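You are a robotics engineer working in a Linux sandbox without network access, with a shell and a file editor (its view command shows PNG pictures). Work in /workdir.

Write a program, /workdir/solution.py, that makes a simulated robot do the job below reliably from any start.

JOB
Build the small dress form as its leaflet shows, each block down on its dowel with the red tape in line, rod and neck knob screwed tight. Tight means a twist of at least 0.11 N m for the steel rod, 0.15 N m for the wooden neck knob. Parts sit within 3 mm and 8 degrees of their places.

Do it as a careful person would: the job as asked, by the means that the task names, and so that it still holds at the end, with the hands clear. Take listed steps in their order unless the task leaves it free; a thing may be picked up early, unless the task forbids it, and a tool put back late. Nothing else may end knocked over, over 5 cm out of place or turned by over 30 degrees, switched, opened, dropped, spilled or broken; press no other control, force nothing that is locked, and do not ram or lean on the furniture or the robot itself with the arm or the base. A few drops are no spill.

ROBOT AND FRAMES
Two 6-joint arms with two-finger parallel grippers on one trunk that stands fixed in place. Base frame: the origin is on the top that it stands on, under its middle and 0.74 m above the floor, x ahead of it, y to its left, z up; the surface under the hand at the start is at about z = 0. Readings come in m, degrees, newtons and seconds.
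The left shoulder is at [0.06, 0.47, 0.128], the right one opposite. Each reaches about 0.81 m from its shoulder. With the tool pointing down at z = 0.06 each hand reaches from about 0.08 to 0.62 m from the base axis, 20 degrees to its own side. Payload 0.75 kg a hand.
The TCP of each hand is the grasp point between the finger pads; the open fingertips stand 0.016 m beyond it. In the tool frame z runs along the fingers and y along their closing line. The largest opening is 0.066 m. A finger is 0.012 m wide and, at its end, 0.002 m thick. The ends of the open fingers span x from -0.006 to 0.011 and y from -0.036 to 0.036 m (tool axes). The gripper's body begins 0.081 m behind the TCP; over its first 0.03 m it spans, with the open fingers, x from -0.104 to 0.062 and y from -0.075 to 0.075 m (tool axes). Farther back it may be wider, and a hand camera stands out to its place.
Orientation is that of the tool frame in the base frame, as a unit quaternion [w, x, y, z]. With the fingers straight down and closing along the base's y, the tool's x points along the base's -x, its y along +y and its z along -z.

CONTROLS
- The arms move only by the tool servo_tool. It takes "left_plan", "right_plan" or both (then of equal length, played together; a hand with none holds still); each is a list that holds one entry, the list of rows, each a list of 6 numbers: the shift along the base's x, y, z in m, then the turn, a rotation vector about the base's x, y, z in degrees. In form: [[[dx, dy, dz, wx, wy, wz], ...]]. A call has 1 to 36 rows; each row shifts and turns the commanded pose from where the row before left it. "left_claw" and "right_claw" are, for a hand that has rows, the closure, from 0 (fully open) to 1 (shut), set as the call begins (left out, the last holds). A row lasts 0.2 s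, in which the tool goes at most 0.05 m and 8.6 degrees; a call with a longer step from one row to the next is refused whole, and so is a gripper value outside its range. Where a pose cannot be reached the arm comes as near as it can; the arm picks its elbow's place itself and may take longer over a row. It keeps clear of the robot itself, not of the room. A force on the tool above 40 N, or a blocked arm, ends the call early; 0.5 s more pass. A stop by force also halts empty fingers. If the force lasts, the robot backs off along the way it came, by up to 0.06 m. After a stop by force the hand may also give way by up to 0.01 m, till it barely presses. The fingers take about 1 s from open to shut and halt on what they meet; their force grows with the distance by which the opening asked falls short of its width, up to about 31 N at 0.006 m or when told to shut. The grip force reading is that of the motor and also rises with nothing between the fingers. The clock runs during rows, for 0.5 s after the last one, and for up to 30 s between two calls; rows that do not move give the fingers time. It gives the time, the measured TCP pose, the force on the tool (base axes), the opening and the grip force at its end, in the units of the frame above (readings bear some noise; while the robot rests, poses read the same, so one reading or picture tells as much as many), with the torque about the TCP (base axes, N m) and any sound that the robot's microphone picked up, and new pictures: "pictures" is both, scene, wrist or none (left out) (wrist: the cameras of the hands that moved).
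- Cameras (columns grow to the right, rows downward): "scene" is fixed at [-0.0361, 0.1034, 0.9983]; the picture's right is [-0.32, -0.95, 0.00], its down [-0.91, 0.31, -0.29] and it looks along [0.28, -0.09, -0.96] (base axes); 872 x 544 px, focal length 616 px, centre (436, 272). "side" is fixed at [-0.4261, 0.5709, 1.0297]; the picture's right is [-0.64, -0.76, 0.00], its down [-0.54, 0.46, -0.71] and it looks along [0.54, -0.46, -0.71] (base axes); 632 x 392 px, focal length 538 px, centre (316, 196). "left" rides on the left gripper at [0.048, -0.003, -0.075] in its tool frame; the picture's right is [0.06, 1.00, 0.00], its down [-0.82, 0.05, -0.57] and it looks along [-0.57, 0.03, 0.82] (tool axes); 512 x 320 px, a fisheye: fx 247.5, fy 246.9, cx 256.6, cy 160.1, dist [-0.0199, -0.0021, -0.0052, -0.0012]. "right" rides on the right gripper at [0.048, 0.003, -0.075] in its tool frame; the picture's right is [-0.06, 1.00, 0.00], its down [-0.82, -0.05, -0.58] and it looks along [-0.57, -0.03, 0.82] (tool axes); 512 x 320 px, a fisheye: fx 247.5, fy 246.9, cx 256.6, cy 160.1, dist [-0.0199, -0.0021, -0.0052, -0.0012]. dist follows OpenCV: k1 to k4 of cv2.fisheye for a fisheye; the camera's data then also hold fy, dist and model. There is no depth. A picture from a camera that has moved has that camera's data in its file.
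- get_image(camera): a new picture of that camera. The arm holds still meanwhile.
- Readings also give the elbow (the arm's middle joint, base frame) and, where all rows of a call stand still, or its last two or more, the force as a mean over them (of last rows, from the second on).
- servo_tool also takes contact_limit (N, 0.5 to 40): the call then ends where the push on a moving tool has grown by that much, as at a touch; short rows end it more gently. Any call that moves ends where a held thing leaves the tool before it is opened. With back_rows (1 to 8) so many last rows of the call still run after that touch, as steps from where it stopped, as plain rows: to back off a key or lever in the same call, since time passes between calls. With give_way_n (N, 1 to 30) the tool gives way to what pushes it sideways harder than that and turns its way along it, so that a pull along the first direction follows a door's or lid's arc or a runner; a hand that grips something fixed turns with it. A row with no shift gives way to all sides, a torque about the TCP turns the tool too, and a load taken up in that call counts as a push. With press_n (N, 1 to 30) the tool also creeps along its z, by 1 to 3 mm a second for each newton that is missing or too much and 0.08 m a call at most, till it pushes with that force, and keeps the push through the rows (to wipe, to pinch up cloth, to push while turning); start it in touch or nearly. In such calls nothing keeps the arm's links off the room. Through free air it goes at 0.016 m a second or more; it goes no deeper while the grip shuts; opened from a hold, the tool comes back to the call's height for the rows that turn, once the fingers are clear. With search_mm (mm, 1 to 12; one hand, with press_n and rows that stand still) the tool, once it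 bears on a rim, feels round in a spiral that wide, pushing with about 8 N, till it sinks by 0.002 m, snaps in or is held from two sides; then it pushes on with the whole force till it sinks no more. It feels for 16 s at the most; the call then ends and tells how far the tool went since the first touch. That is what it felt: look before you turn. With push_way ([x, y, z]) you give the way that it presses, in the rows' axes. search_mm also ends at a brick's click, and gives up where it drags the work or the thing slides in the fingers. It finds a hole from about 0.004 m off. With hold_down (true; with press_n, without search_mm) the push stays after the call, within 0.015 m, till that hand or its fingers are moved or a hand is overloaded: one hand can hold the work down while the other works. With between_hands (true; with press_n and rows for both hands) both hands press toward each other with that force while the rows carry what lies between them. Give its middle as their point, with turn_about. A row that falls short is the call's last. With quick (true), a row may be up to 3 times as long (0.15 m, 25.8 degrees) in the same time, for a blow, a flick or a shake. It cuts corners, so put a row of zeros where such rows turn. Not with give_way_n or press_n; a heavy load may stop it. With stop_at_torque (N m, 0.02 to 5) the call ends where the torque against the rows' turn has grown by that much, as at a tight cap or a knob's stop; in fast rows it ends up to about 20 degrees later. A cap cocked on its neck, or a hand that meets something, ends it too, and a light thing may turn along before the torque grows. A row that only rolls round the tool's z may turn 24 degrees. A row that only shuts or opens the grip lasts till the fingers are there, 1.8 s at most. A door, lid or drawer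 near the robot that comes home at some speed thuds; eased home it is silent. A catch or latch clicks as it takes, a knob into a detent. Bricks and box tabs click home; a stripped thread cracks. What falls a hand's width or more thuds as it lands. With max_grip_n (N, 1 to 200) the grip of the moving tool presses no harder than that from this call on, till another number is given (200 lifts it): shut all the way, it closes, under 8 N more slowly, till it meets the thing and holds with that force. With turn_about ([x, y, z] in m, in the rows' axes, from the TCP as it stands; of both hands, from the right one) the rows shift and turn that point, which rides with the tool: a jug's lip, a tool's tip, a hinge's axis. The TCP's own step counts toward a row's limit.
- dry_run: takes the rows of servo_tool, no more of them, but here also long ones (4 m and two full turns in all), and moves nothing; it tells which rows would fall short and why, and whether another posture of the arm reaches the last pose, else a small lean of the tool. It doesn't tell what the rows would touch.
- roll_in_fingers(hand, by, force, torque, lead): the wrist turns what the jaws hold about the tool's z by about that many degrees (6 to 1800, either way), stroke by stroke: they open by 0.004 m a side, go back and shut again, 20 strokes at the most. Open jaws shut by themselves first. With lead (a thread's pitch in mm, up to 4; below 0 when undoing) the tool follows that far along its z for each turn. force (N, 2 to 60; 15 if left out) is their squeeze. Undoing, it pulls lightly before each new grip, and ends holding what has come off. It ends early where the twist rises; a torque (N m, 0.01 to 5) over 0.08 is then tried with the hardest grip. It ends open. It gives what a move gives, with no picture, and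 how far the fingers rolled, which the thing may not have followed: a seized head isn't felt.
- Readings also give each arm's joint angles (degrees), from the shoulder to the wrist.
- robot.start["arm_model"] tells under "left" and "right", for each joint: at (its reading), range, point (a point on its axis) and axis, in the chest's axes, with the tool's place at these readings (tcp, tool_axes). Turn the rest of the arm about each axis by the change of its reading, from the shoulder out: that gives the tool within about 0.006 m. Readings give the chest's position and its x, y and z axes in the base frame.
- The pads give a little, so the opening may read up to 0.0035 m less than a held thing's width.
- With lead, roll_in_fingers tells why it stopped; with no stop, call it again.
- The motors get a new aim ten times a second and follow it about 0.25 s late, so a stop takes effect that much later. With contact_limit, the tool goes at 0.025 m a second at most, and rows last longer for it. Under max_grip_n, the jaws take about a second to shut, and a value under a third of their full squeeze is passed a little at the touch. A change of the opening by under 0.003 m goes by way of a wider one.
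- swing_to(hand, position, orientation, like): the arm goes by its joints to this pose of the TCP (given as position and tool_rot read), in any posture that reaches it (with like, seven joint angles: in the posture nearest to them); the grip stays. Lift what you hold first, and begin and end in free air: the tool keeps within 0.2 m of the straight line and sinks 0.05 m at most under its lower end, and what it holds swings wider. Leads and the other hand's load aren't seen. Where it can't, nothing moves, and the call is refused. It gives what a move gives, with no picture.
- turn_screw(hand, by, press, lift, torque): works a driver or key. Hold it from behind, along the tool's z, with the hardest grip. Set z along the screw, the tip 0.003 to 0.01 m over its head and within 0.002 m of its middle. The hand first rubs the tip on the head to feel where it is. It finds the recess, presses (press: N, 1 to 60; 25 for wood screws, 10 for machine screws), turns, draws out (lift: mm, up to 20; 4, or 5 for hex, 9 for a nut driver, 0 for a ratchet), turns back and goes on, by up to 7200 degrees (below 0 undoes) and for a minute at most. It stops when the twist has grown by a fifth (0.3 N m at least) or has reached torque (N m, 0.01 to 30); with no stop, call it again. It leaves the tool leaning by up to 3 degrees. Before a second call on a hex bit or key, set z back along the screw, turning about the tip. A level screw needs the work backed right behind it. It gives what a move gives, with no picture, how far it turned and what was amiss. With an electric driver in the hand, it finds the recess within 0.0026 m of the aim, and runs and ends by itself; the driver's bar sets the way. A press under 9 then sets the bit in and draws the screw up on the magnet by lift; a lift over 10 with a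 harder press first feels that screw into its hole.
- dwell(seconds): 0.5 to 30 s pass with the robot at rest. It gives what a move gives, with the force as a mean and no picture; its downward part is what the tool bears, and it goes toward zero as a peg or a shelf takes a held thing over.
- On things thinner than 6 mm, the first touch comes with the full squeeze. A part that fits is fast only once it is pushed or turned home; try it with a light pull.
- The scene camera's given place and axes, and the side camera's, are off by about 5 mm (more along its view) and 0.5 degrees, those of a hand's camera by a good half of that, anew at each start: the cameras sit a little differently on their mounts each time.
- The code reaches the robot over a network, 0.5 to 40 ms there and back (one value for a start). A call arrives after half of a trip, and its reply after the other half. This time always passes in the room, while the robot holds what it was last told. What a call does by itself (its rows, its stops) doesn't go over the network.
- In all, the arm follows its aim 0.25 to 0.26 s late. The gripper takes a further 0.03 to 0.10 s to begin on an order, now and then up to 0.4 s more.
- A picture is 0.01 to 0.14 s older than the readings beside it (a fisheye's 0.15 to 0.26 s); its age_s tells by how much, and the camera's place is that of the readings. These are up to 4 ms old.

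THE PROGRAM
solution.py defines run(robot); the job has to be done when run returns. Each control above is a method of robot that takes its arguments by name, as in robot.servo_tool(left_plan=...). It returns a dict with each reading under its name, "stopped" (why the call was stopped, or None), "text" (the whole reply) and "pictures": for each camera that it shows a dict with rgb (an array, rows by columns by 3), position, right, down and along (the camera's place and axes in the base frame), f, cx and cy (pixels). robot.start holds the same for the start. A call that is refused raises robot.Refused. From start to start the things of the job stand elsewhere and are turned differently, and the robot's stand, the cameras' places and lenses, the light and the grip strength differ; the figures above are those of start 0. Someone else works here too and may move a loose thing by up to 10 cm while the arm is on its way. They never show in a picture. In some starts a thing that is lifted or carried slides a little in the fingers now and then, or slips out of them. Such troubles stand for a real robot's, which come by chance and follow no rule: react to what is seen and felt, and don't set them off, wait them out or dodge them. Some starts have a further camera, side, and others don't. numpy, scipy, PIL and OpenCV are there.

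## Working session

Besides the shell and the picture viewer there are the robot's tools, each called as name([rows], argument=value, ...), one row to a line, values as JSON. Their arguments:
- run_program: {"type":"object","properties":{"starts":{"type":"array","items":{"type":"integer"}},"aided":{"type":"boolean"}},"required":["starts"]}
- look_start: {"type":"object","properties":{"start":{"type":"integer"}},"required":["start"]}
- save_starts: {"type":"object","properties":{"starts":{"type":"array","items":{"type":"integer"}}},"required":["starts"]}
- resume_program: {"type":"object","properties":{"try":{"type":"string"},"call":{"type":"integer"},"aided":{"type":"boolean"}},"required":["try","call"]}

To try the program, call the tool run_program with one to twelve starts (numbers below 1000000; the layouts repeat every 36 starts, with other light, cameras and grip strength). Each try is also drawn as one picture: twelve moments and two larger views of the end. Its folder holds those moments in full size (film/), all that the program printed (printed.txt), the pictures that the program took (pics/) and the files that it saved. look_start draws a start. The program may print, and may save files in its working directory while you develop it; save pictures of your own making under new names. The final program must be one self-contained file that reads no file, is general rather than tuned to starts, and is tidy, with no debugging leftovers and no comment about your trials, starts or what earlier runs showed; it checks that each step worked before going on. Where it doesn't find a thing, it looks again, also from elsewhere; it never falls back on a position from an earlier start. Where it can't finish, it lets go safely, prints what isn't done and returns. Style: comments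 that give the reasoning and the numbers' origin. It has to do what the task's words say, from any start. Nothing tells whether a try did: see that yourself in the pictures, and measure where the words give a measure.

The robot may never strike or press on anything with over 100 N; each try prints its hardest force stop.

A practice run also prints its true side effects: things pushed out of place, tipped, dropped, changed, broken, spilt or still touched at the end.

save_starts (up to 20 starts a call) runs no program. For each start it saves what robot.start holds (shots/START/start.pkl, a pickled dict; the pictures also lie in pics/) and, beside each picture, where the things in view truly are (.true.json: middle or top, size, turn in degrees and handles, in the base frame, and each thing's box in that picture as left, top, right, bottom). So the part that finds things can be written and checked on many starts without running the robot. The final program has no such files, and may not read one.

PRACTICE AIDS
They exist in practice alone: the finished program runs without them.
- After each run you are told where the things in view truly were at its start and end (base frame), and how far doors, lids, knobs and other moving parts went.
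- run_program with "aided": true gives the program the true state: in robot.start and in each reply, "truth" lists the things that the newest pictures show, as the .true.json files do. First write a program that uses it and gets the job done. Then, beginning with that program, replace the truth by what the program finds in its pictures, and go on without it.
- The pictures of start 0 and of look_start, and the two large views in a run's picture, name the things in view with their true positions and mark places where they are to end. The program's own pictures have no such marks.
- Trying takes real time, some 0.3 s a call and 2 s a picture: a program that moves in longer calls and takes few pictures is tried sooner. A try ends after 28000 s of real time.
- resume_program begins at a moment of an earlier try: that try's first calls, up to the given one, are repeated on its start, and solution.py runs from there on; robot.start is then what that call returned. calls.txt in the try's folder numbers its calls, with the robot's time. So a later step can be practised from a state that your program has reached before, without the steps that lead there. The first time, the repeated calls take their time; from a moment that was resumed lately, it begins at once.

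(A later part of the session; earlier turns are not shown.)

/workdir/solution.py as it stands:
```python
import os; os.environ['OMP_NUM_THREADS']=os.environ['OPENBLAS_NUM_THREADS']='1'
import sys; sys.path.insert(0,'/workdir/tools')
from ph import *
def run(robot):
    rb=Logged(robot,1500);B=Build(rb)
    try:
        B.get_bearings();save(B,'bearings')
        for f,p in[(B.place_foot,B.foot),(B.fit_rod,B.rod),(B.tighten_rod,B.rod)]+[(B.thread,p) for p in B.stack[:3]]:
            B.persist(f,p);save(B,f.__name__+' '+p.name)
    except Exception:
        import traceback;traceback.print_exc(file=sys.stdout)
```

```bash
cd /workdir; ls; wc -l src/*.py tools/*.py solution.py; cat src/a_geometry.py
```

```text
pics
runs
shots
solution.py
src
start0
tools
v
   150 src/a_geometry.py
   218 src/b_camera.py
   226 src/c_arm.py
   135 src/d_parts.py
    89 src/e_sight.py
   213 src/e_spot.py
   107 src/f_plan.py
   310 src/g_bench.py
   206 src/h_build.py
    59 tools/ba.py
    26 tools/cam.py
    15 tools/col.py
    43 tools/design.py
    37 tools/dev.py
     9 tools/ed.py
    35 tools/kfit.py
    68 tools/kin.py
    13 tools/last.py
    21 tools/lay.py
    16 tools/mont.py
    95 tools/ph.py
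    18 tools/t_base.py
    29 tools/t_cal.py
    14 tools/t_close.py
    25 tools/t_col.py
    19 tools/t_det.py
    14 tools/t_fit.py
    19 tools/t_map.py
     9 tools/t_mask.py
    51 tools/t_plan.py
    18 tools/t_rise.py
    60 tools/t_shape.py
    35 tools/t_stack.py
    14 tools/t_x.py
    11 solution.py
  2427 total
"""Builds the small dress form: rod into the foot, riser, five blocks, neck piece, neck knob.

The motors' readings are some degrees off, while a bore has to meet the rod within 2 mm. So the
robot first calibrates its arms and cameras from its own pictures. It then finds each part by
fitting the part's outline to several pictures at once, and plans each grasp and path against a
model of what it has found. Each step is looked at afterwards and done again if it did not work.

Lengths are in m, angles in degrees. A pose is a 4 x 4 matrix; most functions take stacks of them.
"""
import contextlib
import copy
import itertools

import cv2
import numpy as np
from scipy.sparse import coo_matrix
from scipy.sparse.csgraph import connected_components
from scipy.spatial.transform import Rotation

X, Y, Z = 0, 1, 2


class Trouble(Exception):
    """A step did not work; the text says what was seen or felt."""


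class Hopeless(Exception):
    """Trying again would not help."""


# ---------------------------------------------------------------------------------- geometry

def turn(axis, degrees):
    angle = np.radians(degrees)
    pose = np.tile(np.eye(4), np.shape(angle) + (1, 1))
    i, j = (axis + 1) % 3, (axis + 2) % 3
    pose[..., i, i] = pose[..., j, j] = np.cos(angle)
    pose[..., j, i] = np.sin(angle)
    pose[..., i, j] = -np.sin(angle)
    return pose


def shift(x=0.0, y=0.0, z=0.0):
    by = np.stack(np.broadcast_arrays(x, y, z), -1)
    pose = np.tile(np.eye(4), by.shape[:-1] + (1, 1))
    pose[..., :3, 3] = by
    return pose


def inverse(pose):
    return np.linalg.inv(pose)


def carry(pose, points):
    """Points (n x 3) given in the pose's own axes, in the outer ones."""
    return points @ np.swapaxes(pose[..., :3, :3], -1, -2) + pose[..., None, :3, 3]


def nudge(pose, step):
    """The pose after a shift and a turn about its own origin, both in the outer axes."""
    step = np.asarray(step, float)
    out = shift(*(pose[:3, 3] + step[..., :3]).T)
    out[..., :3, :3] = Rotation.from_rotvec(step[..., 3:], degrees=True).as_matrix() @ pose[:3, :3]
    return out


def between(first, second):
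    """The step that nudges the first pose onto the second."""
    spin = second[..., :3, :3] @ np.swapaxes(first[..., :3, :3], -1, -2)
    return np.concatenate([second[..., :3, 3] - first[..., :3, 3],
                           Rotation.from_matrix(spin).as_rotvec(degrees=True)], -1)


def length(vectors):
    return np.sqrt(np.einsum('...i,...i->...', vectors, vectors))


def unit(vectors):
    return vectors / (length(vectors)[..., None] + 1e-12)


def crosser(vectors):
    """The matrices that take the cross product with these vectors from the left."""
    return np.cross(np.eye(3), vectors[..., None, :])


def yaw_of(pose):
    return np.degrees(np.arctan2(pose[..., 1, 0], pose[..., 0, 0]))


def lean_of(pose):
    return np.degrees(np.arccos(np.clip(pose[..., 2, 2], -1, 1)))


def wrapped(degrees):
    return (degrees + 180) % 360 - 180


# -------------------------------------------------------------------------------- kinematics

# Link lengths and joint ranges as robot.start["arm_model"] gives them, without its fixed third
# joint. The left arm counts its three rolling joints the other way round.
UPPER_ARM = np.array([0.05955, 0.0, 0.3])
FOREARM, WRIST_TO_TCP = 0.3, 0.19974
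JOINT_AXES = (Z, Y, Y, Z, Y, Z)
JOINT_SIGNS = {'left': np.array([-1, 1, 1, -1, 1, -1]), 'right': np.ones(6)}
# A few degrees inside the ranges, and away from the straight elbow (11 degrees) and the straight
# wrist (0), where the robot's own solver could swing into another posture.
JOINT_LOW = np.array([-170, -90, 23, -165, 14, -168])
JOINT_HIGH = np.array([170, 67, 168, 165, 122, 168])


def link_poses(shoulder, angles):
    """The poses of the six links, each with its origin on its joint's axis, and of the tool."""
    reaches = (shoulder, None, UPPER_ARM, (0, 0, FOREARM), None, None)
    pose, poses = np.eye(4), []
    for k, (axis, reach) in enumerate(zip(JOINT_AXES, reaches)):
        joint = turn(axis, angles[..., k])
        if reach is not None:
            joint[..., :3, 3] = reach
        pose = pose @ joint
        poses.append(pose)
    return poses + [pose @ shift(z=WRIST_TO_TCP)]


def joint_angles(shoulder, tool):
    """Angles that reach the tool's pose with the elbow up and the wrist bent; nan out of reach."""
    wrist = tool[..., :3, 3] - WRIST_TO_TCP * tool[..., :3, 2] - shoulder
    upper, crook = length(UPPER_ARM), np.arctan2(UPPER_ARM[X], UPPER_ARM[Z])
    cosine = (length(wrist) ** 2 - upper ** 2 - FOREARM ** 2) / (2 * upper * FOREARM)
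    bend = np.arccos(np.where(np.abs(cosine) <= 1, cosine, np.nan))
    waist = np.arctan2(wrist[..., Y], wrist[..., X])
    lift = (np.arctan2(length(wrist[..., :2]), wrist[..., Z])
            - np.arctan2(FOREARM * np.sin(bend), upper + FOREARM * cosine))
    rest = turn(Y, -np.degrees(lift + bend)) @ turn(Z, -np.degrees(waist)) @ tool
    return np.degrees(np.stack([
        waist, lift - crook, bend + crook, np.arctan2(rest[..., 1, 2], rest[..., 0, 2]),
        np.arccos(np.clip(rest[..., 2, 2], -1, 1)), np.arctan2(rest[..., 2, 1], -rest[..., 2, 0])], -1))


def joint_room(angles):
    """Degrees to the nearest joint limit; negative where there is no such posture."""
    return np.nan_to_num(np.minimum(angles - JOINT_LOW, JOINT_HIGH - angles).min(-1), nan=-99)


def pointing(heading, tilt):
    """The tool pointing down, then tilted so that the fingers swing out toward the heading."""
    return turn(Z, heading) @ turn(Y, 180 - np.asarray(tilt))
```

```bash
cd /workdir; cat src/c_arm.py
```

```text
# ---------------------------------------------------------------------------------- the arms

FULL_OPENING = 0.066
# Degrees by which each joint trails its aim through friction; a little less than it really does,
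# so that repeated corrections close in from one side.
FRICTION_LAG = np.array([0.18, 0.38, 0.38, 0.15, 0.15, 0.1])

# The hand as balls (x, y, z, radius) in the tool's axes, after the task's spans: the slide bar,
# the hand camera, the bracket on the side opposite to it, and the motors up to the wrist.
PALM_BALLS = np.array(
    [(x, y, -0.097, 0.019) for x in (-0.014, 0.018) for y in np.linspace(-0.06, 0.06, 5)]
    + [(0.052, 0, -0.083, 0.012)]
    + [(x, y, z, 0.016) for x, z in ((-0.094, -0.109), (-0.075, -0.12)) for y in (-0.011, 0.011)]
    + [(-0.085, 0, -0.137, 0.028), (-0.045, 0, -0.14, 0.026),
       (0, 0, -0.135, 0.033), (0, 0, -0.168, 0.04), (0, 0, -0.2, 0.04)])


def hand_balls(opening):
    """The fingers are wedges, 10 mm wide at the tip, that widen and thicken toward the palm."""
    back = np.array([0.002, 0.008, 0.016, 0.026, 0.039, 0.055, 0.073])
    radius = 0.0022 + 0.135 * back
    edges = (-0.002 - 0.19 * back + radius, 0.008 + 0.28 * back - radius)
    finger = np.vstack([np.c_[x, radius, 0.016 - back, radius] for x in edges]
                       + [(0.013, 0.016, -0.045, 0.009), (0.022, 0.018, -0.059, 0.011)])
    finger[:, Y] += opening / 2
    return np.vstack([finger, finger * (1, -1, 1, 1), PALM_BALLS])


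class Solid:
    """An obstacle: a box whose upright edges may be rounded, up to a full cylinder."""

    def __init__(self, pose, size, rounding=0.0):
        self.into, self.half, self.rounding = inverse(pose), np.array(size) / 2, rounding

    def distance(self, points):
        out = np.abs(points @ self.into[:3, :3].T + self.into[:3, 3]) - self.half
        x, y, z = out[..., X] + self.rounding, out[..., Y] + self.rounding, out[..., Z]
        flat = np.hypot(x.clip(0), y.clip(0)) + np.maximum(x, y).clip(None, 0) - self.rounding
        return np.hypot(flat.clip(0), z.clip(0)) + np.maximum(flat, z).clip(None, 0)


def gap(balls, solids):
    """The least distance between a set of balls (or each of a stack of sets) and the solids."""
    return np.min([(s.distance(balls[..., :3]) - balls[..., 3]).min(-1) for s in solids], 0)


def gap_between(balls, others):
    square = ((balls[..., :3] ** 2).sum(-1)[..., None] + (others[:, :3] ** 2).sum(-1)
              - 2 * balls[..., :3] @ others[:, :3].T)
    return (np.sqrt(square.clip(0)) - balls[..., 3:] - others[:, 3]).min((-1, -2))


def carry_balls(pose, balls):
    middles = carry(pose, balls[:, :3])
    return np.concatenate([middles, np.broadcast_to(balls[:, 3:], middles.shape[:-1] + (1,))], -1)


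class Arm:
    """One arm. Its poses and angles are the true ones, the motors' plus the calibrated offsets."""

    def __init__(self, robot, hand):
        self.robot, self.hand = robot, hand
        self.shoulder = np.round(np.add(robot.start['arm_model'][hand]['point'][1],
                                        robot.start['chest position']), 3)
        self.offsets = np.zeros(6)
        self.other = None
        self.held, self.hold = None, None  # the part in the fingers and its pose in the tool's axes
        self.read(robot.start)
        self.forget_aim()
        self.camera = Camera(hand, robot.start['pictures'][hand], self)

    def read(self, reply):
        angles = np.delete(reply[self.hand + '_joint angles'], 2) * JOINT_SIGNS[self.hand]
        # The angles come rounded to 0.1 degrees; the position, given to 0.1 mm, refines them.
        places = self.tool_at(angles + np.r_[np.zeros((1, 6)), 0.01 * np.eye(6)])[:, :3, 3]
        lever = (places[1:] - places[0]) / 0.01
        miss = reply[self.hand + '_position'] - places[0]
        self.motors = angles + lever @ np.linalg.solve(lever.T @ lever + 1e-5 * np.eye(3), miss)
        self.opening = reply[self.hand + '_grip_width']
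        self.twist = reply[self.hand + '_moment'][Z]

    def forget_aim(self):
        """The robot has set its aim anew, as it does after a stop, to about where the tool is."""
        self.aim, self.bias = self.tool_at(self.motors), np.zeros(6)

    def tool_at(self, angles):
        return link_poses(self.shoulder, angles)[-1]

    def angles_for(self, tool):
        return joint_angles(self.shoulder, tool)

    @property
    def angles(self):
        return self.motors + self.offsets

    @property
    def tool(self):
        return self.tool_at(self.angles)

    def balls(self, angles=None, opening=None, laden=True):
        links = link_poses(self.shoulder, self.angles if angles is None else angles)
        hand = hand_balls(self.opening if opening is None else opening)
        if laden and self.held:
            hand = np.vstack([hand, carry_balls(self.hold, self.held.shape.balls)])
        forearm = np.array([(0, 0, z, 0.04) for z in np.linspace(0, 0.27, 8)])
        upper_arm = np.array([(0, 0, z, 0.045) for z in np.linspace(0.15, 0.29, 4)])
        return np.concatenate([carry_balls(links[-1], hand), carry_balls(links[2], forearm),
                               carry_balls(links[1], upper_arm)], -2)

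    def call(self, control, **arguments):
        reply = getattr(self.robot, control)(**arguments)
        self.read(reply)
        self.other.read(reply)
        return reply

    def send(self, aims, **options):
        """Plays the aims as rows. A call that ends early raises Trouble."""
        for k in range(0, len(aims), 36):
            poses = np.concatenate([[self.aim], aims[k:k + 36]])
            rows = between(poses[:-1], poses[1:]).tolist()
            reply = self.call('servo_tool', **{self.hand + '_plan': [rows]}, **options)
            self.aim = poses[-1]
            if reply['stopped'] or 'out of reach' in reply['text']:
                self.forget_aim()
                raise Trouble(f"the {self.hand} arm stopped: {reply['stopped'] or 'out of reach'}")

    def follow(self, path, learn=True):
        """Goes through the angles, one row each, aiming ahead of each joint by its friction lag.

        In free air, what is left of the error (the sag under a load, mostly) is learnt."""
        steps = np.diff(np.vstack([self.angles, path]), axis=0)
        ahead = FRICTION_LAG * np.clip(steps / 0.08, -1, 1)
        self.send(self.tool_at(path - self.offsets + self.bias + ahead))
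        if learn:
            self.bias = np.clip(self.bias + 0.6 * np.clip(path[-1] - self.angles, -1, 1), -3, 3)

    def travel(self, corners, pace=0.028, learn=True):
        """Along straight lines of joint angles, at most `pace` a row, easing in and out."""
        corners = np.vstack([self.angles, corners])
        path = np.vstack([corners[:1]] + [np.linspace(a, b, 9)[1:] for a, b in zip(corners, corners[1:])])
        tools = self.tool_at(path)
        steps = between(tools[:-1], tools[1:])
        effort = np.max([length(steps[:, :3]) / pace, length(steps[:, 3:]) / 6.5,
                         np.abs(np.diff(path, axis=0)).max(1) / 9], 0)
        effort = np.r_[0, np.cumsum(effort + 1e-9)]
        rows = int(effort[-1]) + (2 if effort[-1] > 0.5 else 1)
        share = np.ones(rows)
        share[[0, -1]] = 0.5
        at = np.cumsum(share) / share.sum() * effort[-1]
        self.follow(np.stack([np.interp(at, effort, joint) for joint in path.T], -1), learn)

    def line(self, tool, pace=0.012, learn=True, start=None):
        """Moves the tool straight to the pose, along the line from `start` if that is given."""
        start = self.tool if start is None else start
        step = between(start, tool)
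        count = int(length(step[:3]) / 0.008 + length(step[3:]) / 4) + 1
        path = self.angles_for(nudge(start, np.linspace(0, 1, count + 1)[1:, None] * step))
        if joint_room(path).min() < -3:
            raise Trouble(f'the {self.hand} arm cannot reach along that line')
        self.travel(path, pace, learn)

    def settle(self, tool, within=0.0006):
        """Closes in on a pose in free air."""
        for attempt in range(10):
            miss = between(self.tool, tool)
            if length(miss[:3]) < within * (1 + attempt / 8) and length(miss[3:]) < 0.7:
                return
            self.line(tool)

    def relax(self):
        """Stops pushing on whatever holds the hand back."""
        self.follow(self.angles[None], learn=False)

    def roll(self, to, pace=22, **options):
        """Turns the last joint alone, to that angle; clockwise, seen from the wrist, if it grows."""
        by = to - self.angles[5]
        self.send(self.aim @ turn(Z, np.linspace(0, by, int(abs(by) / pace) + 2)[1:]), **options)

    def grip(self, opening):
        closure = float(np.clip(1 - opening / FULL_OPENING, 0, 1))
        self.send(np.array([self.aim] * 5), **{self.hand + '_claw': closure})


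def find_route(start, goal, detours, room):
    """Corners of a path of joint angles that keeps 20 mm clear: straight, or by the first free one
    of the detours, or else as RRT-Connect finds it.

    room(angles) gives the clearance. Near its ends the path may be as tight as they are."""
    tight = room(np.array([start, goal])) - 0.002

    def free(a, b):
        path = np.linspace(a, b, int(np.abs(b - a).max() / 1.5) + 2)
        away = np.abs(path[:, None] - [start, goal]).max(-1)
        return (room(path) >= np.minimum(0.02, (tight + 0.0004 * away).min(-1))).all()

    for detour in [[]] + detours:
        corners = [start, *detour, goal]
        if all(free(a, b) for a, b in zip(corners, corners[1:])):
            return corners[1:]
    dice = np.random.default_rng(0)
    low = np.maximum(JOINT_LOW, np.minimum(start, goal) - 45)
    high = np.minimum(JOINT_HIGH, np.maximum(start, goal) + 45)
    trees = [[[start]], [[goal]]]  # each node is the whole branch that leads to it

    def nearest(tree, angles):
        return tree[np.argmin(length((np.array([b[-1] for b in tree]) - angles) * [3, 3, 2, 1, 1, 0.5]))]

    for k in range(1500):
        target = dice.uniform(low, high)
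        branch = nearest(trees[k % 2], target)
        node = branch[-1] + (target - branch[-1]) * min(1, dice.uniform(5, 40) / length(target - branch[-1]))
        if not free(branch[-1], node):
            continue
        trees[k % 2].append(branch + [node])
        facing = nearest(trees[1 - k % 2], node)
        if free(node, facing[-1]):
            path = (branch + [node] + facing[::-1])[::-1 if k % 2 else 1]
            for _ in range(40):
                i, j = np.sort(dice.choice(len(path) - 1, 2, replace=False))
                a, b = (path[c] + dice.random() * (path[c + 1] - path[c]) for c in (i, j))
                if free(a, b):
                    path[i + 1:j + 1] = [a, b]
            return path[1:]
    raise Trouble('there is no free path for the arm')
```

```bash
cd /workdir; cat src/g_bench.py
```

```text
# --------------------------------------------------------------------------------- the bench

# Joint angles of the right arm; the left one mirrors them. All keep the hand over the standing rod
# (0.286 m) and under the shelf, also on the way from one to the next, so they are safe before
# anything has been found. They swing every joint widely, for the calibration, and show each spot
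# of the table five times or more.
PARKED = np.array([0, -32, 112, 0, 42, 0])
TOUR = np.array([
    (-25, -15, 94, 60, 96, 159), (-43, -30, 102, 64, 114, -12), (10, -32, 106, 58, 111, 15),
    (71, -40, 101, 1, 113, 17), (60, 5, 80, -65, 101, 70), (103, -27, 114, -50, 57, 63),
    (73, 28, 43, -68, 105, -45), (75, 14, 64, -61, 101, -158), (75, -40, 96, -35, 93, -77),
    (67, -40, 114, -37, 44, -82), (59, 10, 60, 32, 93, 60), (45, 22, 42, 32, 98, -5)])


def level(pose):
    return shift(*pose[:3, 3]) @ turn(Z, yaw_of(pose))


class Bench:
    """What the robot knows of its workplace, and its ways of looking, moving and carrying in it."""

    def __init__(self, robot):
        self.robot = robot
        left, right = self.arms = Arm(robot, 'left'), Arm(robot, 'right')
        left.other, right.other = right, left
        self.scene = Camera('scene', robot.start['pictures']['scene'])
        self.parts, self.mounted = leaflet_parts(), []
        self.boards, self.fixtures, self.area = [], [], None
        self.dice = np.random.default_rng(0)

    # Looking

    def look(self, *cameras):
        """The pause is for the pictures' age, up to 0.26 s."""
        self.arms[0].call('dwell', seconds=0.5)
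        balls = np.vstack([arm.balls(laden=False) for arm in self.arms])
        return [View(camera, self.robot.get_image(camera=camera.name)['pictures'][camera.name]['rgb'], balls)
                for camera in cameras]

    def tour(self, swing=0, around=None):
        """Pictures of the whole table, or the five that best show what is around a point.

        With a swing (degrees at the waist) they are taken from other places than before."""
        stations = [(arm, angles) for arm in self.arms
                    for angles in (TOUR + (swing, 0, 0, 0, 0, 0)) * JOINT_SIGNS[arm.hand]]
        if around is not None:
            spots = np.array([carry(inverse(arm.tool_at(angles) @ arm.camera.mount), around[None])[0]
                              for arm, angles in stations])
            stations = [stations[k] for k in np.sort(np.argsort(length(spots) - unit(spots)[:, Z])[:5])]
        views = []
        for arm, angles in stations:
            self.park(arm.other)
            if not self.fixtures or self.room(arm, angles) > 0.02:
                self.go(arm, angles)
                views += self.look(arm.camera)
        for arm in self.arms:
            self.park(arm)
        return views + self.look(self.scene)

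    def get_bearings(self):
        """Lifts the fingers straight up, since the rod may stand anywhere, and looks all round."""
        for arm in sorted(self.arms, key=lambda arm: -abs(arm.tool[Y, 3])):
            waist = arm.angles[0]
            arm.travel([arm.angles_for(shift(*arm.tool[:2, 3], 0.355) @ pointing(waist, 40) @ turn(Z, waist))])
            self.park(arm)
        views = self.tour()
        leaflet = find_leaflet(calibrate(views))
        # The trunk and the arms' bases; then the leaflet, the wall it leans on and the shelf above.
        fixtures = [Solid(shift(x, y), (2 * radius, 2 * radius, 2 * height), radius)
                    for (x, y, _), sizes in [((0, 0, 0), ((0.055, 0.09), (0.03, 1)))]
                    + [(arm.shoulder, ((0.11, 0.02), (0.07, 0.05), (0.048, 0.17))) for arm in self.arms]
                    for radius, height in sizes]
        fixtures += [Solid(shift(leaflet) @ turn(Y, LEAFLET_LEAN) @ shift(0.1), (0.2, 2, 0.612)),
                     Solid(shift(leaflet + 0.4), (0.4, 2, 2)), Solid(shift(leaflet + 0.11, 0, 0.68), (0.4, 2, 0.2))]
        self.area = (TABLE_GRID[..., X] < leaflet) & (beside(TABLE_GRID, fixtures) > 0.005)
        plane = top_view(views, BOARD_HEIGHT)
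        self.boards = find_boards(plane, self.area)
        self.fixtures = fixtures + find_clothes(plane, self.boards)
        self.survey(views, self.area)

    def survey(self, views, area):
        """Checks that the loose parts in view are still where they were, and finds the others."""
        def check_all():
            for part in self.known(*self.mounted):
                chosen = best_views(views, part.middle, 9)
                if len(chosen) > 3:
                    self.refit(part, chosen)

        check_all()
        find_parts(self.parts, views, area, self.boards)
        check_all()

    def find(self, part):
        """Looks for a lost part where it was last, since it is seldom over 10 cm away, then all over."""
        if part.pose is None and part.last_place is not None:
            nearby = length((TABLE_GRID - part.last_place)[..., :2]) < 0.17
            self.survey(self.tour(around=part.last_place * (1, 1, 0)), self.area & nearby)
        for swing in (0, -5):
            if part.pose is None:
                self.survey(self.tour(swing), self.area)
        if part.pose is None:
            raise Hopeless(f'the {part.name} is nowhere to be seen')

    def known(self, *left_out):
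        return [part for part in self.parts if part.pose is not None and part not in left_out]

    def refit(self, part, views, doubt=(0.003, 0.003, 0.002)):
        """Refines a resting part's pose; where the pictures do not show it there, it counts as lost."""
        shape, others = part.shape, self.known(part)
        spin = 4 * shape.is_block
        # On a board's edge one side of it would be up by the board's height; with less it stands flat.
        flat = np.radians(lean_of(part.pose)) * 2 * shape.radius < 0.65 * BOARD_HEIGHT
        for lean in (0, 8) if flat else (8,):
            pose, score = fit(shape, part.pose if lean else level(part.pose), views, (*doubt, lean, lean, lean or spin), others)
            print('      refit', part.name, round(score, 2), between(part.pose, pose) * MM)  #DEV
            if score > POOR_FIT:
                part.pose = pose
                return
        part.lose()

    def review(self, part, views, **options):
        self.refit(part, views, **options)
        if part.pose is None:
            raise Trouble(f'the {part.name} is not where it was expected')

    def watch(self, arm, point):
        """Brings the arm's camera to see the point from low down, near, and from a new side."""
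        heading, tilt, distance = (grid.ravel() for grid in np.meshgrid(
            np.arange(0, 360, 12), (0, 15, 30, 42), (0.17, 0.21, 0.26, 0.33)))
        mount = arm.camera.mount
        tools = shift(*point) @ pointing(heading, tilt) @ shift(*-(mount[:3, 3] + distance[:, None] * mount[:3, Z]).T)
        able = joint_room(arm.angles_for(tools)) > 3
        angles, sights = arm.angles_for(tools[able]), (tools[able] @ mount)[:, :3, 3] - point
        beams = np.pad(point + np.linspace(0.06 * unit(sights), sights, 8, axis=1), ((0, 0), (0, 0), (0, 1)))
        clear = np.minimum(gap(beams, self.solids()), gap_between(beams, arm.other.balls()))
        fresh = np.abs(np.cross(unit(sights), unit((arm.tool @ mount)[:3, 3] - point))[:, Z])
        merit = 60 * clear.clip(None, 0.02) - 4 * distance[able] + tilt[able] / 100 + 0.5 * fresh
        merit[self.room(arm, angles) < 0.022] = -np.inf
        if merit.max(initial=-np.inf) == -np.inf:
            raise Trouble(f'the {arm.hand} hand has no room to look from')
        self.go(arm, angles[merit.argmax()])

    def inspect(self, arm, point):
        """Two close pictures from different sides."""
        self.park(arm.other)
        views = []
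        for _ in range(2):
            self.watch(arm, point)
            views += self.look(arm.camera)
        return views

    def registered(self, views, base):
        """The views, each shifted so that the base part is right in it. What error is left in the
        calibration then drops out of the offset between the base and a part close by."""
        usable = []
        for view in views:
            pose, score = fit(base.shape, base.pose, [view], [0.002] * 3 + [0] * 3, self.known(base) + self.held())
            print('      register', view.camera.name, round(score, 2), between(base.pose, pose)[:3] * 1e3)  #DEV
            if score > POOR_FIT:
                view.jitter[:3] -= pose[:3, 3] - base.pose[:3, 3]
                view.place()
                usable.append(view)
        if not usable:
            self.snap(base, base.pose, views)  #DEV
            raise Trouble(f'the {base.name} is not where it was expected')
        return usable

    def held(self):
        return [arm.held.at(arm.tool @ arm.hold) for arm in self.arms if arm.held]

    def measure_hold(self, arm, views):
        """Finds how the part sits in the fingers. If it has slid, it has mostly swung between the pads."""
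        part, expected = arm.held, arm.tool @ arm.hold
        fits = [fit(part.shape, pose, views, [0.003] * 3 + [4] * 3, self.known(), 5)
                for pose in arm.tool @ turn(Y, [0, -15, 15, -35, 35]) @ arm.hold]
        pose, score = max(fits, key=lambda found: found[1] - 0.003 * length(between(expected, found[0])[3:]))
        print('      hold', part.name, np.round([f[1] for f in fits], 2).tolist(), between(expected, pose) * MM, self.versus(part, pose))  #DEV
        self.snap(part, pose, views)  #DEV
        if score < POOR_FIT:
            raise Trouble(f'the {part.name} does not sit in the fingers as it should')
        arm.hold = inverse(arm.tool) @ pose

    # Moving

    def solids(self, *left_out):
        return [TABLE] + self.boards + self.obstacles(*left_out)

    def obstacles(self, *left_out):
        return self.fixtures + [solid for part in self.known(*left_out) for solid in part.solids()]

    def room(self, arm, angles):
        balls = arm.balls(angles)
        return np.minimum(gap(balls, self.solids()), gap_between(balls, arm.other.balls()) - 0.01)

    def go(self, arm, angles):
        """To these joint angles; where the straight way is not free, by preference over the top."""
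        if not self.fixtures:
            return arm.travel([angles])
        ends = arm.tool_at(np.array([arm.angles, angles]))
        lifts = np.maximum(ends[:, Z, 3].min() + np.arange(0.03, 0.36, 0.04)[:, None] - ends[:, Z, 3], 0.02)
        inward = shift(*-0.07 * unit(ends[:, :2, 3] - arm.shoulder[:2]).T)  # where the arm reaches higher
        raised, drawn_in = arm.angles_for(shift(z=lifts) @ np.array([ends, inward @ ends])[:, None])
        raised = np.where(joint_room(raised)[..., None] > 0, raised, drawn_in)
        detours = [pair[joint_room(pair) > 0] for pair in raised]
        arm.travel(find_route(arm.angles, angles, detours, lambda path: self.room(arm, path)))

    def park(self, arm):
        if np.abs(arm.angles - PARKED).max() > 10:
            self.go(arm, PARKED)

    def move(self, arm, tool):
        angles = arm.angles_for(tool)
        if joint_room(angles) < -3:
            raise Trouble(f'the {arm.hand} arm cannot reach there')
        self.park(arm.other)
        self.go(arm, angles)

    # Carrying

    def places(self, part):
        """Up to 20 roomy spots, well spread, where the part would stand flat on the table or a board."""
        spots = TABLE_GRID[::6, ::6][self.area[::6, ::6]]
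        spots = spots[(spots[:, X] > 0.08) & (np.abs(spots[:, Y]) < 0.36)]
        rim = (part.shape.radius + 0.015) * turn(Z, np.arange(0, 360, 20))[:, :3, X]
        on_board = (beside(spots[:, None] + rim, self.boards) < 0).mean(1)
        spots[:, Z] = BOARD_HEIGHT * on_board
        spare = beside(spots + (0, 0, 0.005), self.obstacles(part)) - part.shape.radius
        chosen = []
        for k in np.argsort(-spare.clip(None, 0.07) + self.dice.uniform(0, 0.02, len(spots))):
            if on_board[k] in (0, 1) and spare[k] > 0.015 and all(length(spots[k] - c) > 0.065 for c in chosen):
                chosen.append(spots[k])
        return shift(*np.reshape(chosen[:20], (-1, 3)).T)

    def pick(self, arm, part, grasp):
        """Looks at the part once more from just before it, in case it was moved, and grips it."""
        back = back_off_for(part)
        arm.grip(opening_for(part))
        self.move(arm, part.pose @ grasp @ shift(z=-back))
        self.review(part, self.look(arm.camera, self.scene))
        tool = part.pose @ grasp
        if back:
            arm.line(tool @ shift(z=-0.6 * back))
        arm.line(tool, start=tool @ shift(z=-0.6 * back))
        arm.settle(tool, within=0.001)
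        arm.grip(0)
        arm.held, arm.hold, part.pose = part, inverse(arm.tool) @ part.pose, None
        print('    gripped', part.name, arm.opening, part.width, between(arm.tool, tool) * MM)  #DEV
        self.check_grip(arm)

    def check_grip(self, arm):
        """The opening reads up to 3.5 mm low, and the pads may bear on a wider place than planned."""
        if not -0.005 < arm.opening - arm.held.width < 0.011:
            raise Trouble(f'the fingers are {arm.opening * 1000:.0f} mm apart, so they do not hold the {arm.held.name}')

    def steer(self, arm, pose, **options):
        """Takes the held part straight to the pose, touching or not; returns how far above it ends."""
        arm.line(pose @ inverse(arm.hold), learn=False, **options)
        self.check_grip(arm)
        print('      steer', between(pose, arm.tool @ arm.hold) * MM, self.robot.last[arm.hand + '_contact_force'], arm.twist)  #DEV
        return (arm.tool @ arm.hold)[Z, 3] - pose[Z, 3]

    def let_go(self, arm):
        """Opens the fingers and draws them back, as far as the arm can."""
        part = arm.held
        arm.relax()
        part.pose, arm.held = arm.tool @ arm.hold, None
        arm.grip(opening_for(part))
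        tools = arm.tool @ shift(z=-back_off_for(part) * np.linspace(0.1, 1, 10))
        able = np.cumprod(joint_room(arm.angles_for(tools)) > 0).sum()
        if able:
            arm.line(tools[able - 1])

    def put_down(self, arm, pose):
        part, planned = arm.held, arm.hold
        self.move(arm, shift(z=LIFT) @ pose @ inverse(arm.hold))
        self.check_grip(arm)
        with contextlib.suppress(Trouble):
            self.measure_hold(arm, self.look(arm.camera, self.scene))
        if not gap(arm.balls(arm.angles_for(pose @ inverse(arm.hold)), laden=False), self.solids()) > 0:
            arm.hold = planned
        arm.settle(shift(z=0.01) @ pose @ inverse(arm.hold), within=0.002)
        self.steer(arm, shift(z=-0.003) @ pose, pace=0.005)
        self.let_go(arm)
        part.pose = shift(*part.pose[:2, 3] - pose[:2, 3]) @ pose
        self.review(part, self.look(arm.camera, self.scene), doubt=(0.005, 0.005, 0.002))

    def fetch(self, part, path, screwed=False):
        """Gets the part into a hand that can take it along the path, if need be by putting it down
        and gripping it anew. Returns the arm and the path, turned as suits that arm if it is round."""
        for _ in range(5):
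            solids = self.solids(part)
            last = fitting_strain(self.arms, part, path, solids, screwed)
            arm, grasp, part.pose, stop, guise = plan_transfer(self.arms, part, last, self.places(part), solids)
            print('  fetch', part.name, arm.hand, tilt_of(grasp).round(), part.pose[:3, 3] * 1e3, None if stop is None else (stop[:3, 3] * 1e3, lean_of(stop).round()))  #DEV
            self.pick(arm, part, grasp)
            arm.line(shift(z=LIFT) @ arm.tool)
            self.check_grip(arm)
            if stop is None:
                return arm, guises(part.shape, path)[:, guise]
            self.put_down(arm, stop)
        raise Trouble(f'the {part.name} could not be brought into a grasp that suits')

    def put_aside(self, arm):
        """Stands the held part wherever that is easiest."""
        part = arm.held
        poses = (self.places(part)[:, None] @ turn(Z, np.arange(0, 360, 15 if part.shape.is_block else 360))).reshape(-1, 4, 4)
        strains = handling_strain([arm], part, poses, self.solids(), inverse(arm.hold)[None])
        if np.isinf(strains.min()):
            raise Trouble(f'there is no place to stand the {part.name}')
        self.put_down(arm, guises(part.shape, poses).reshape(-1, 4, 4)[strains.argmin()])
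```

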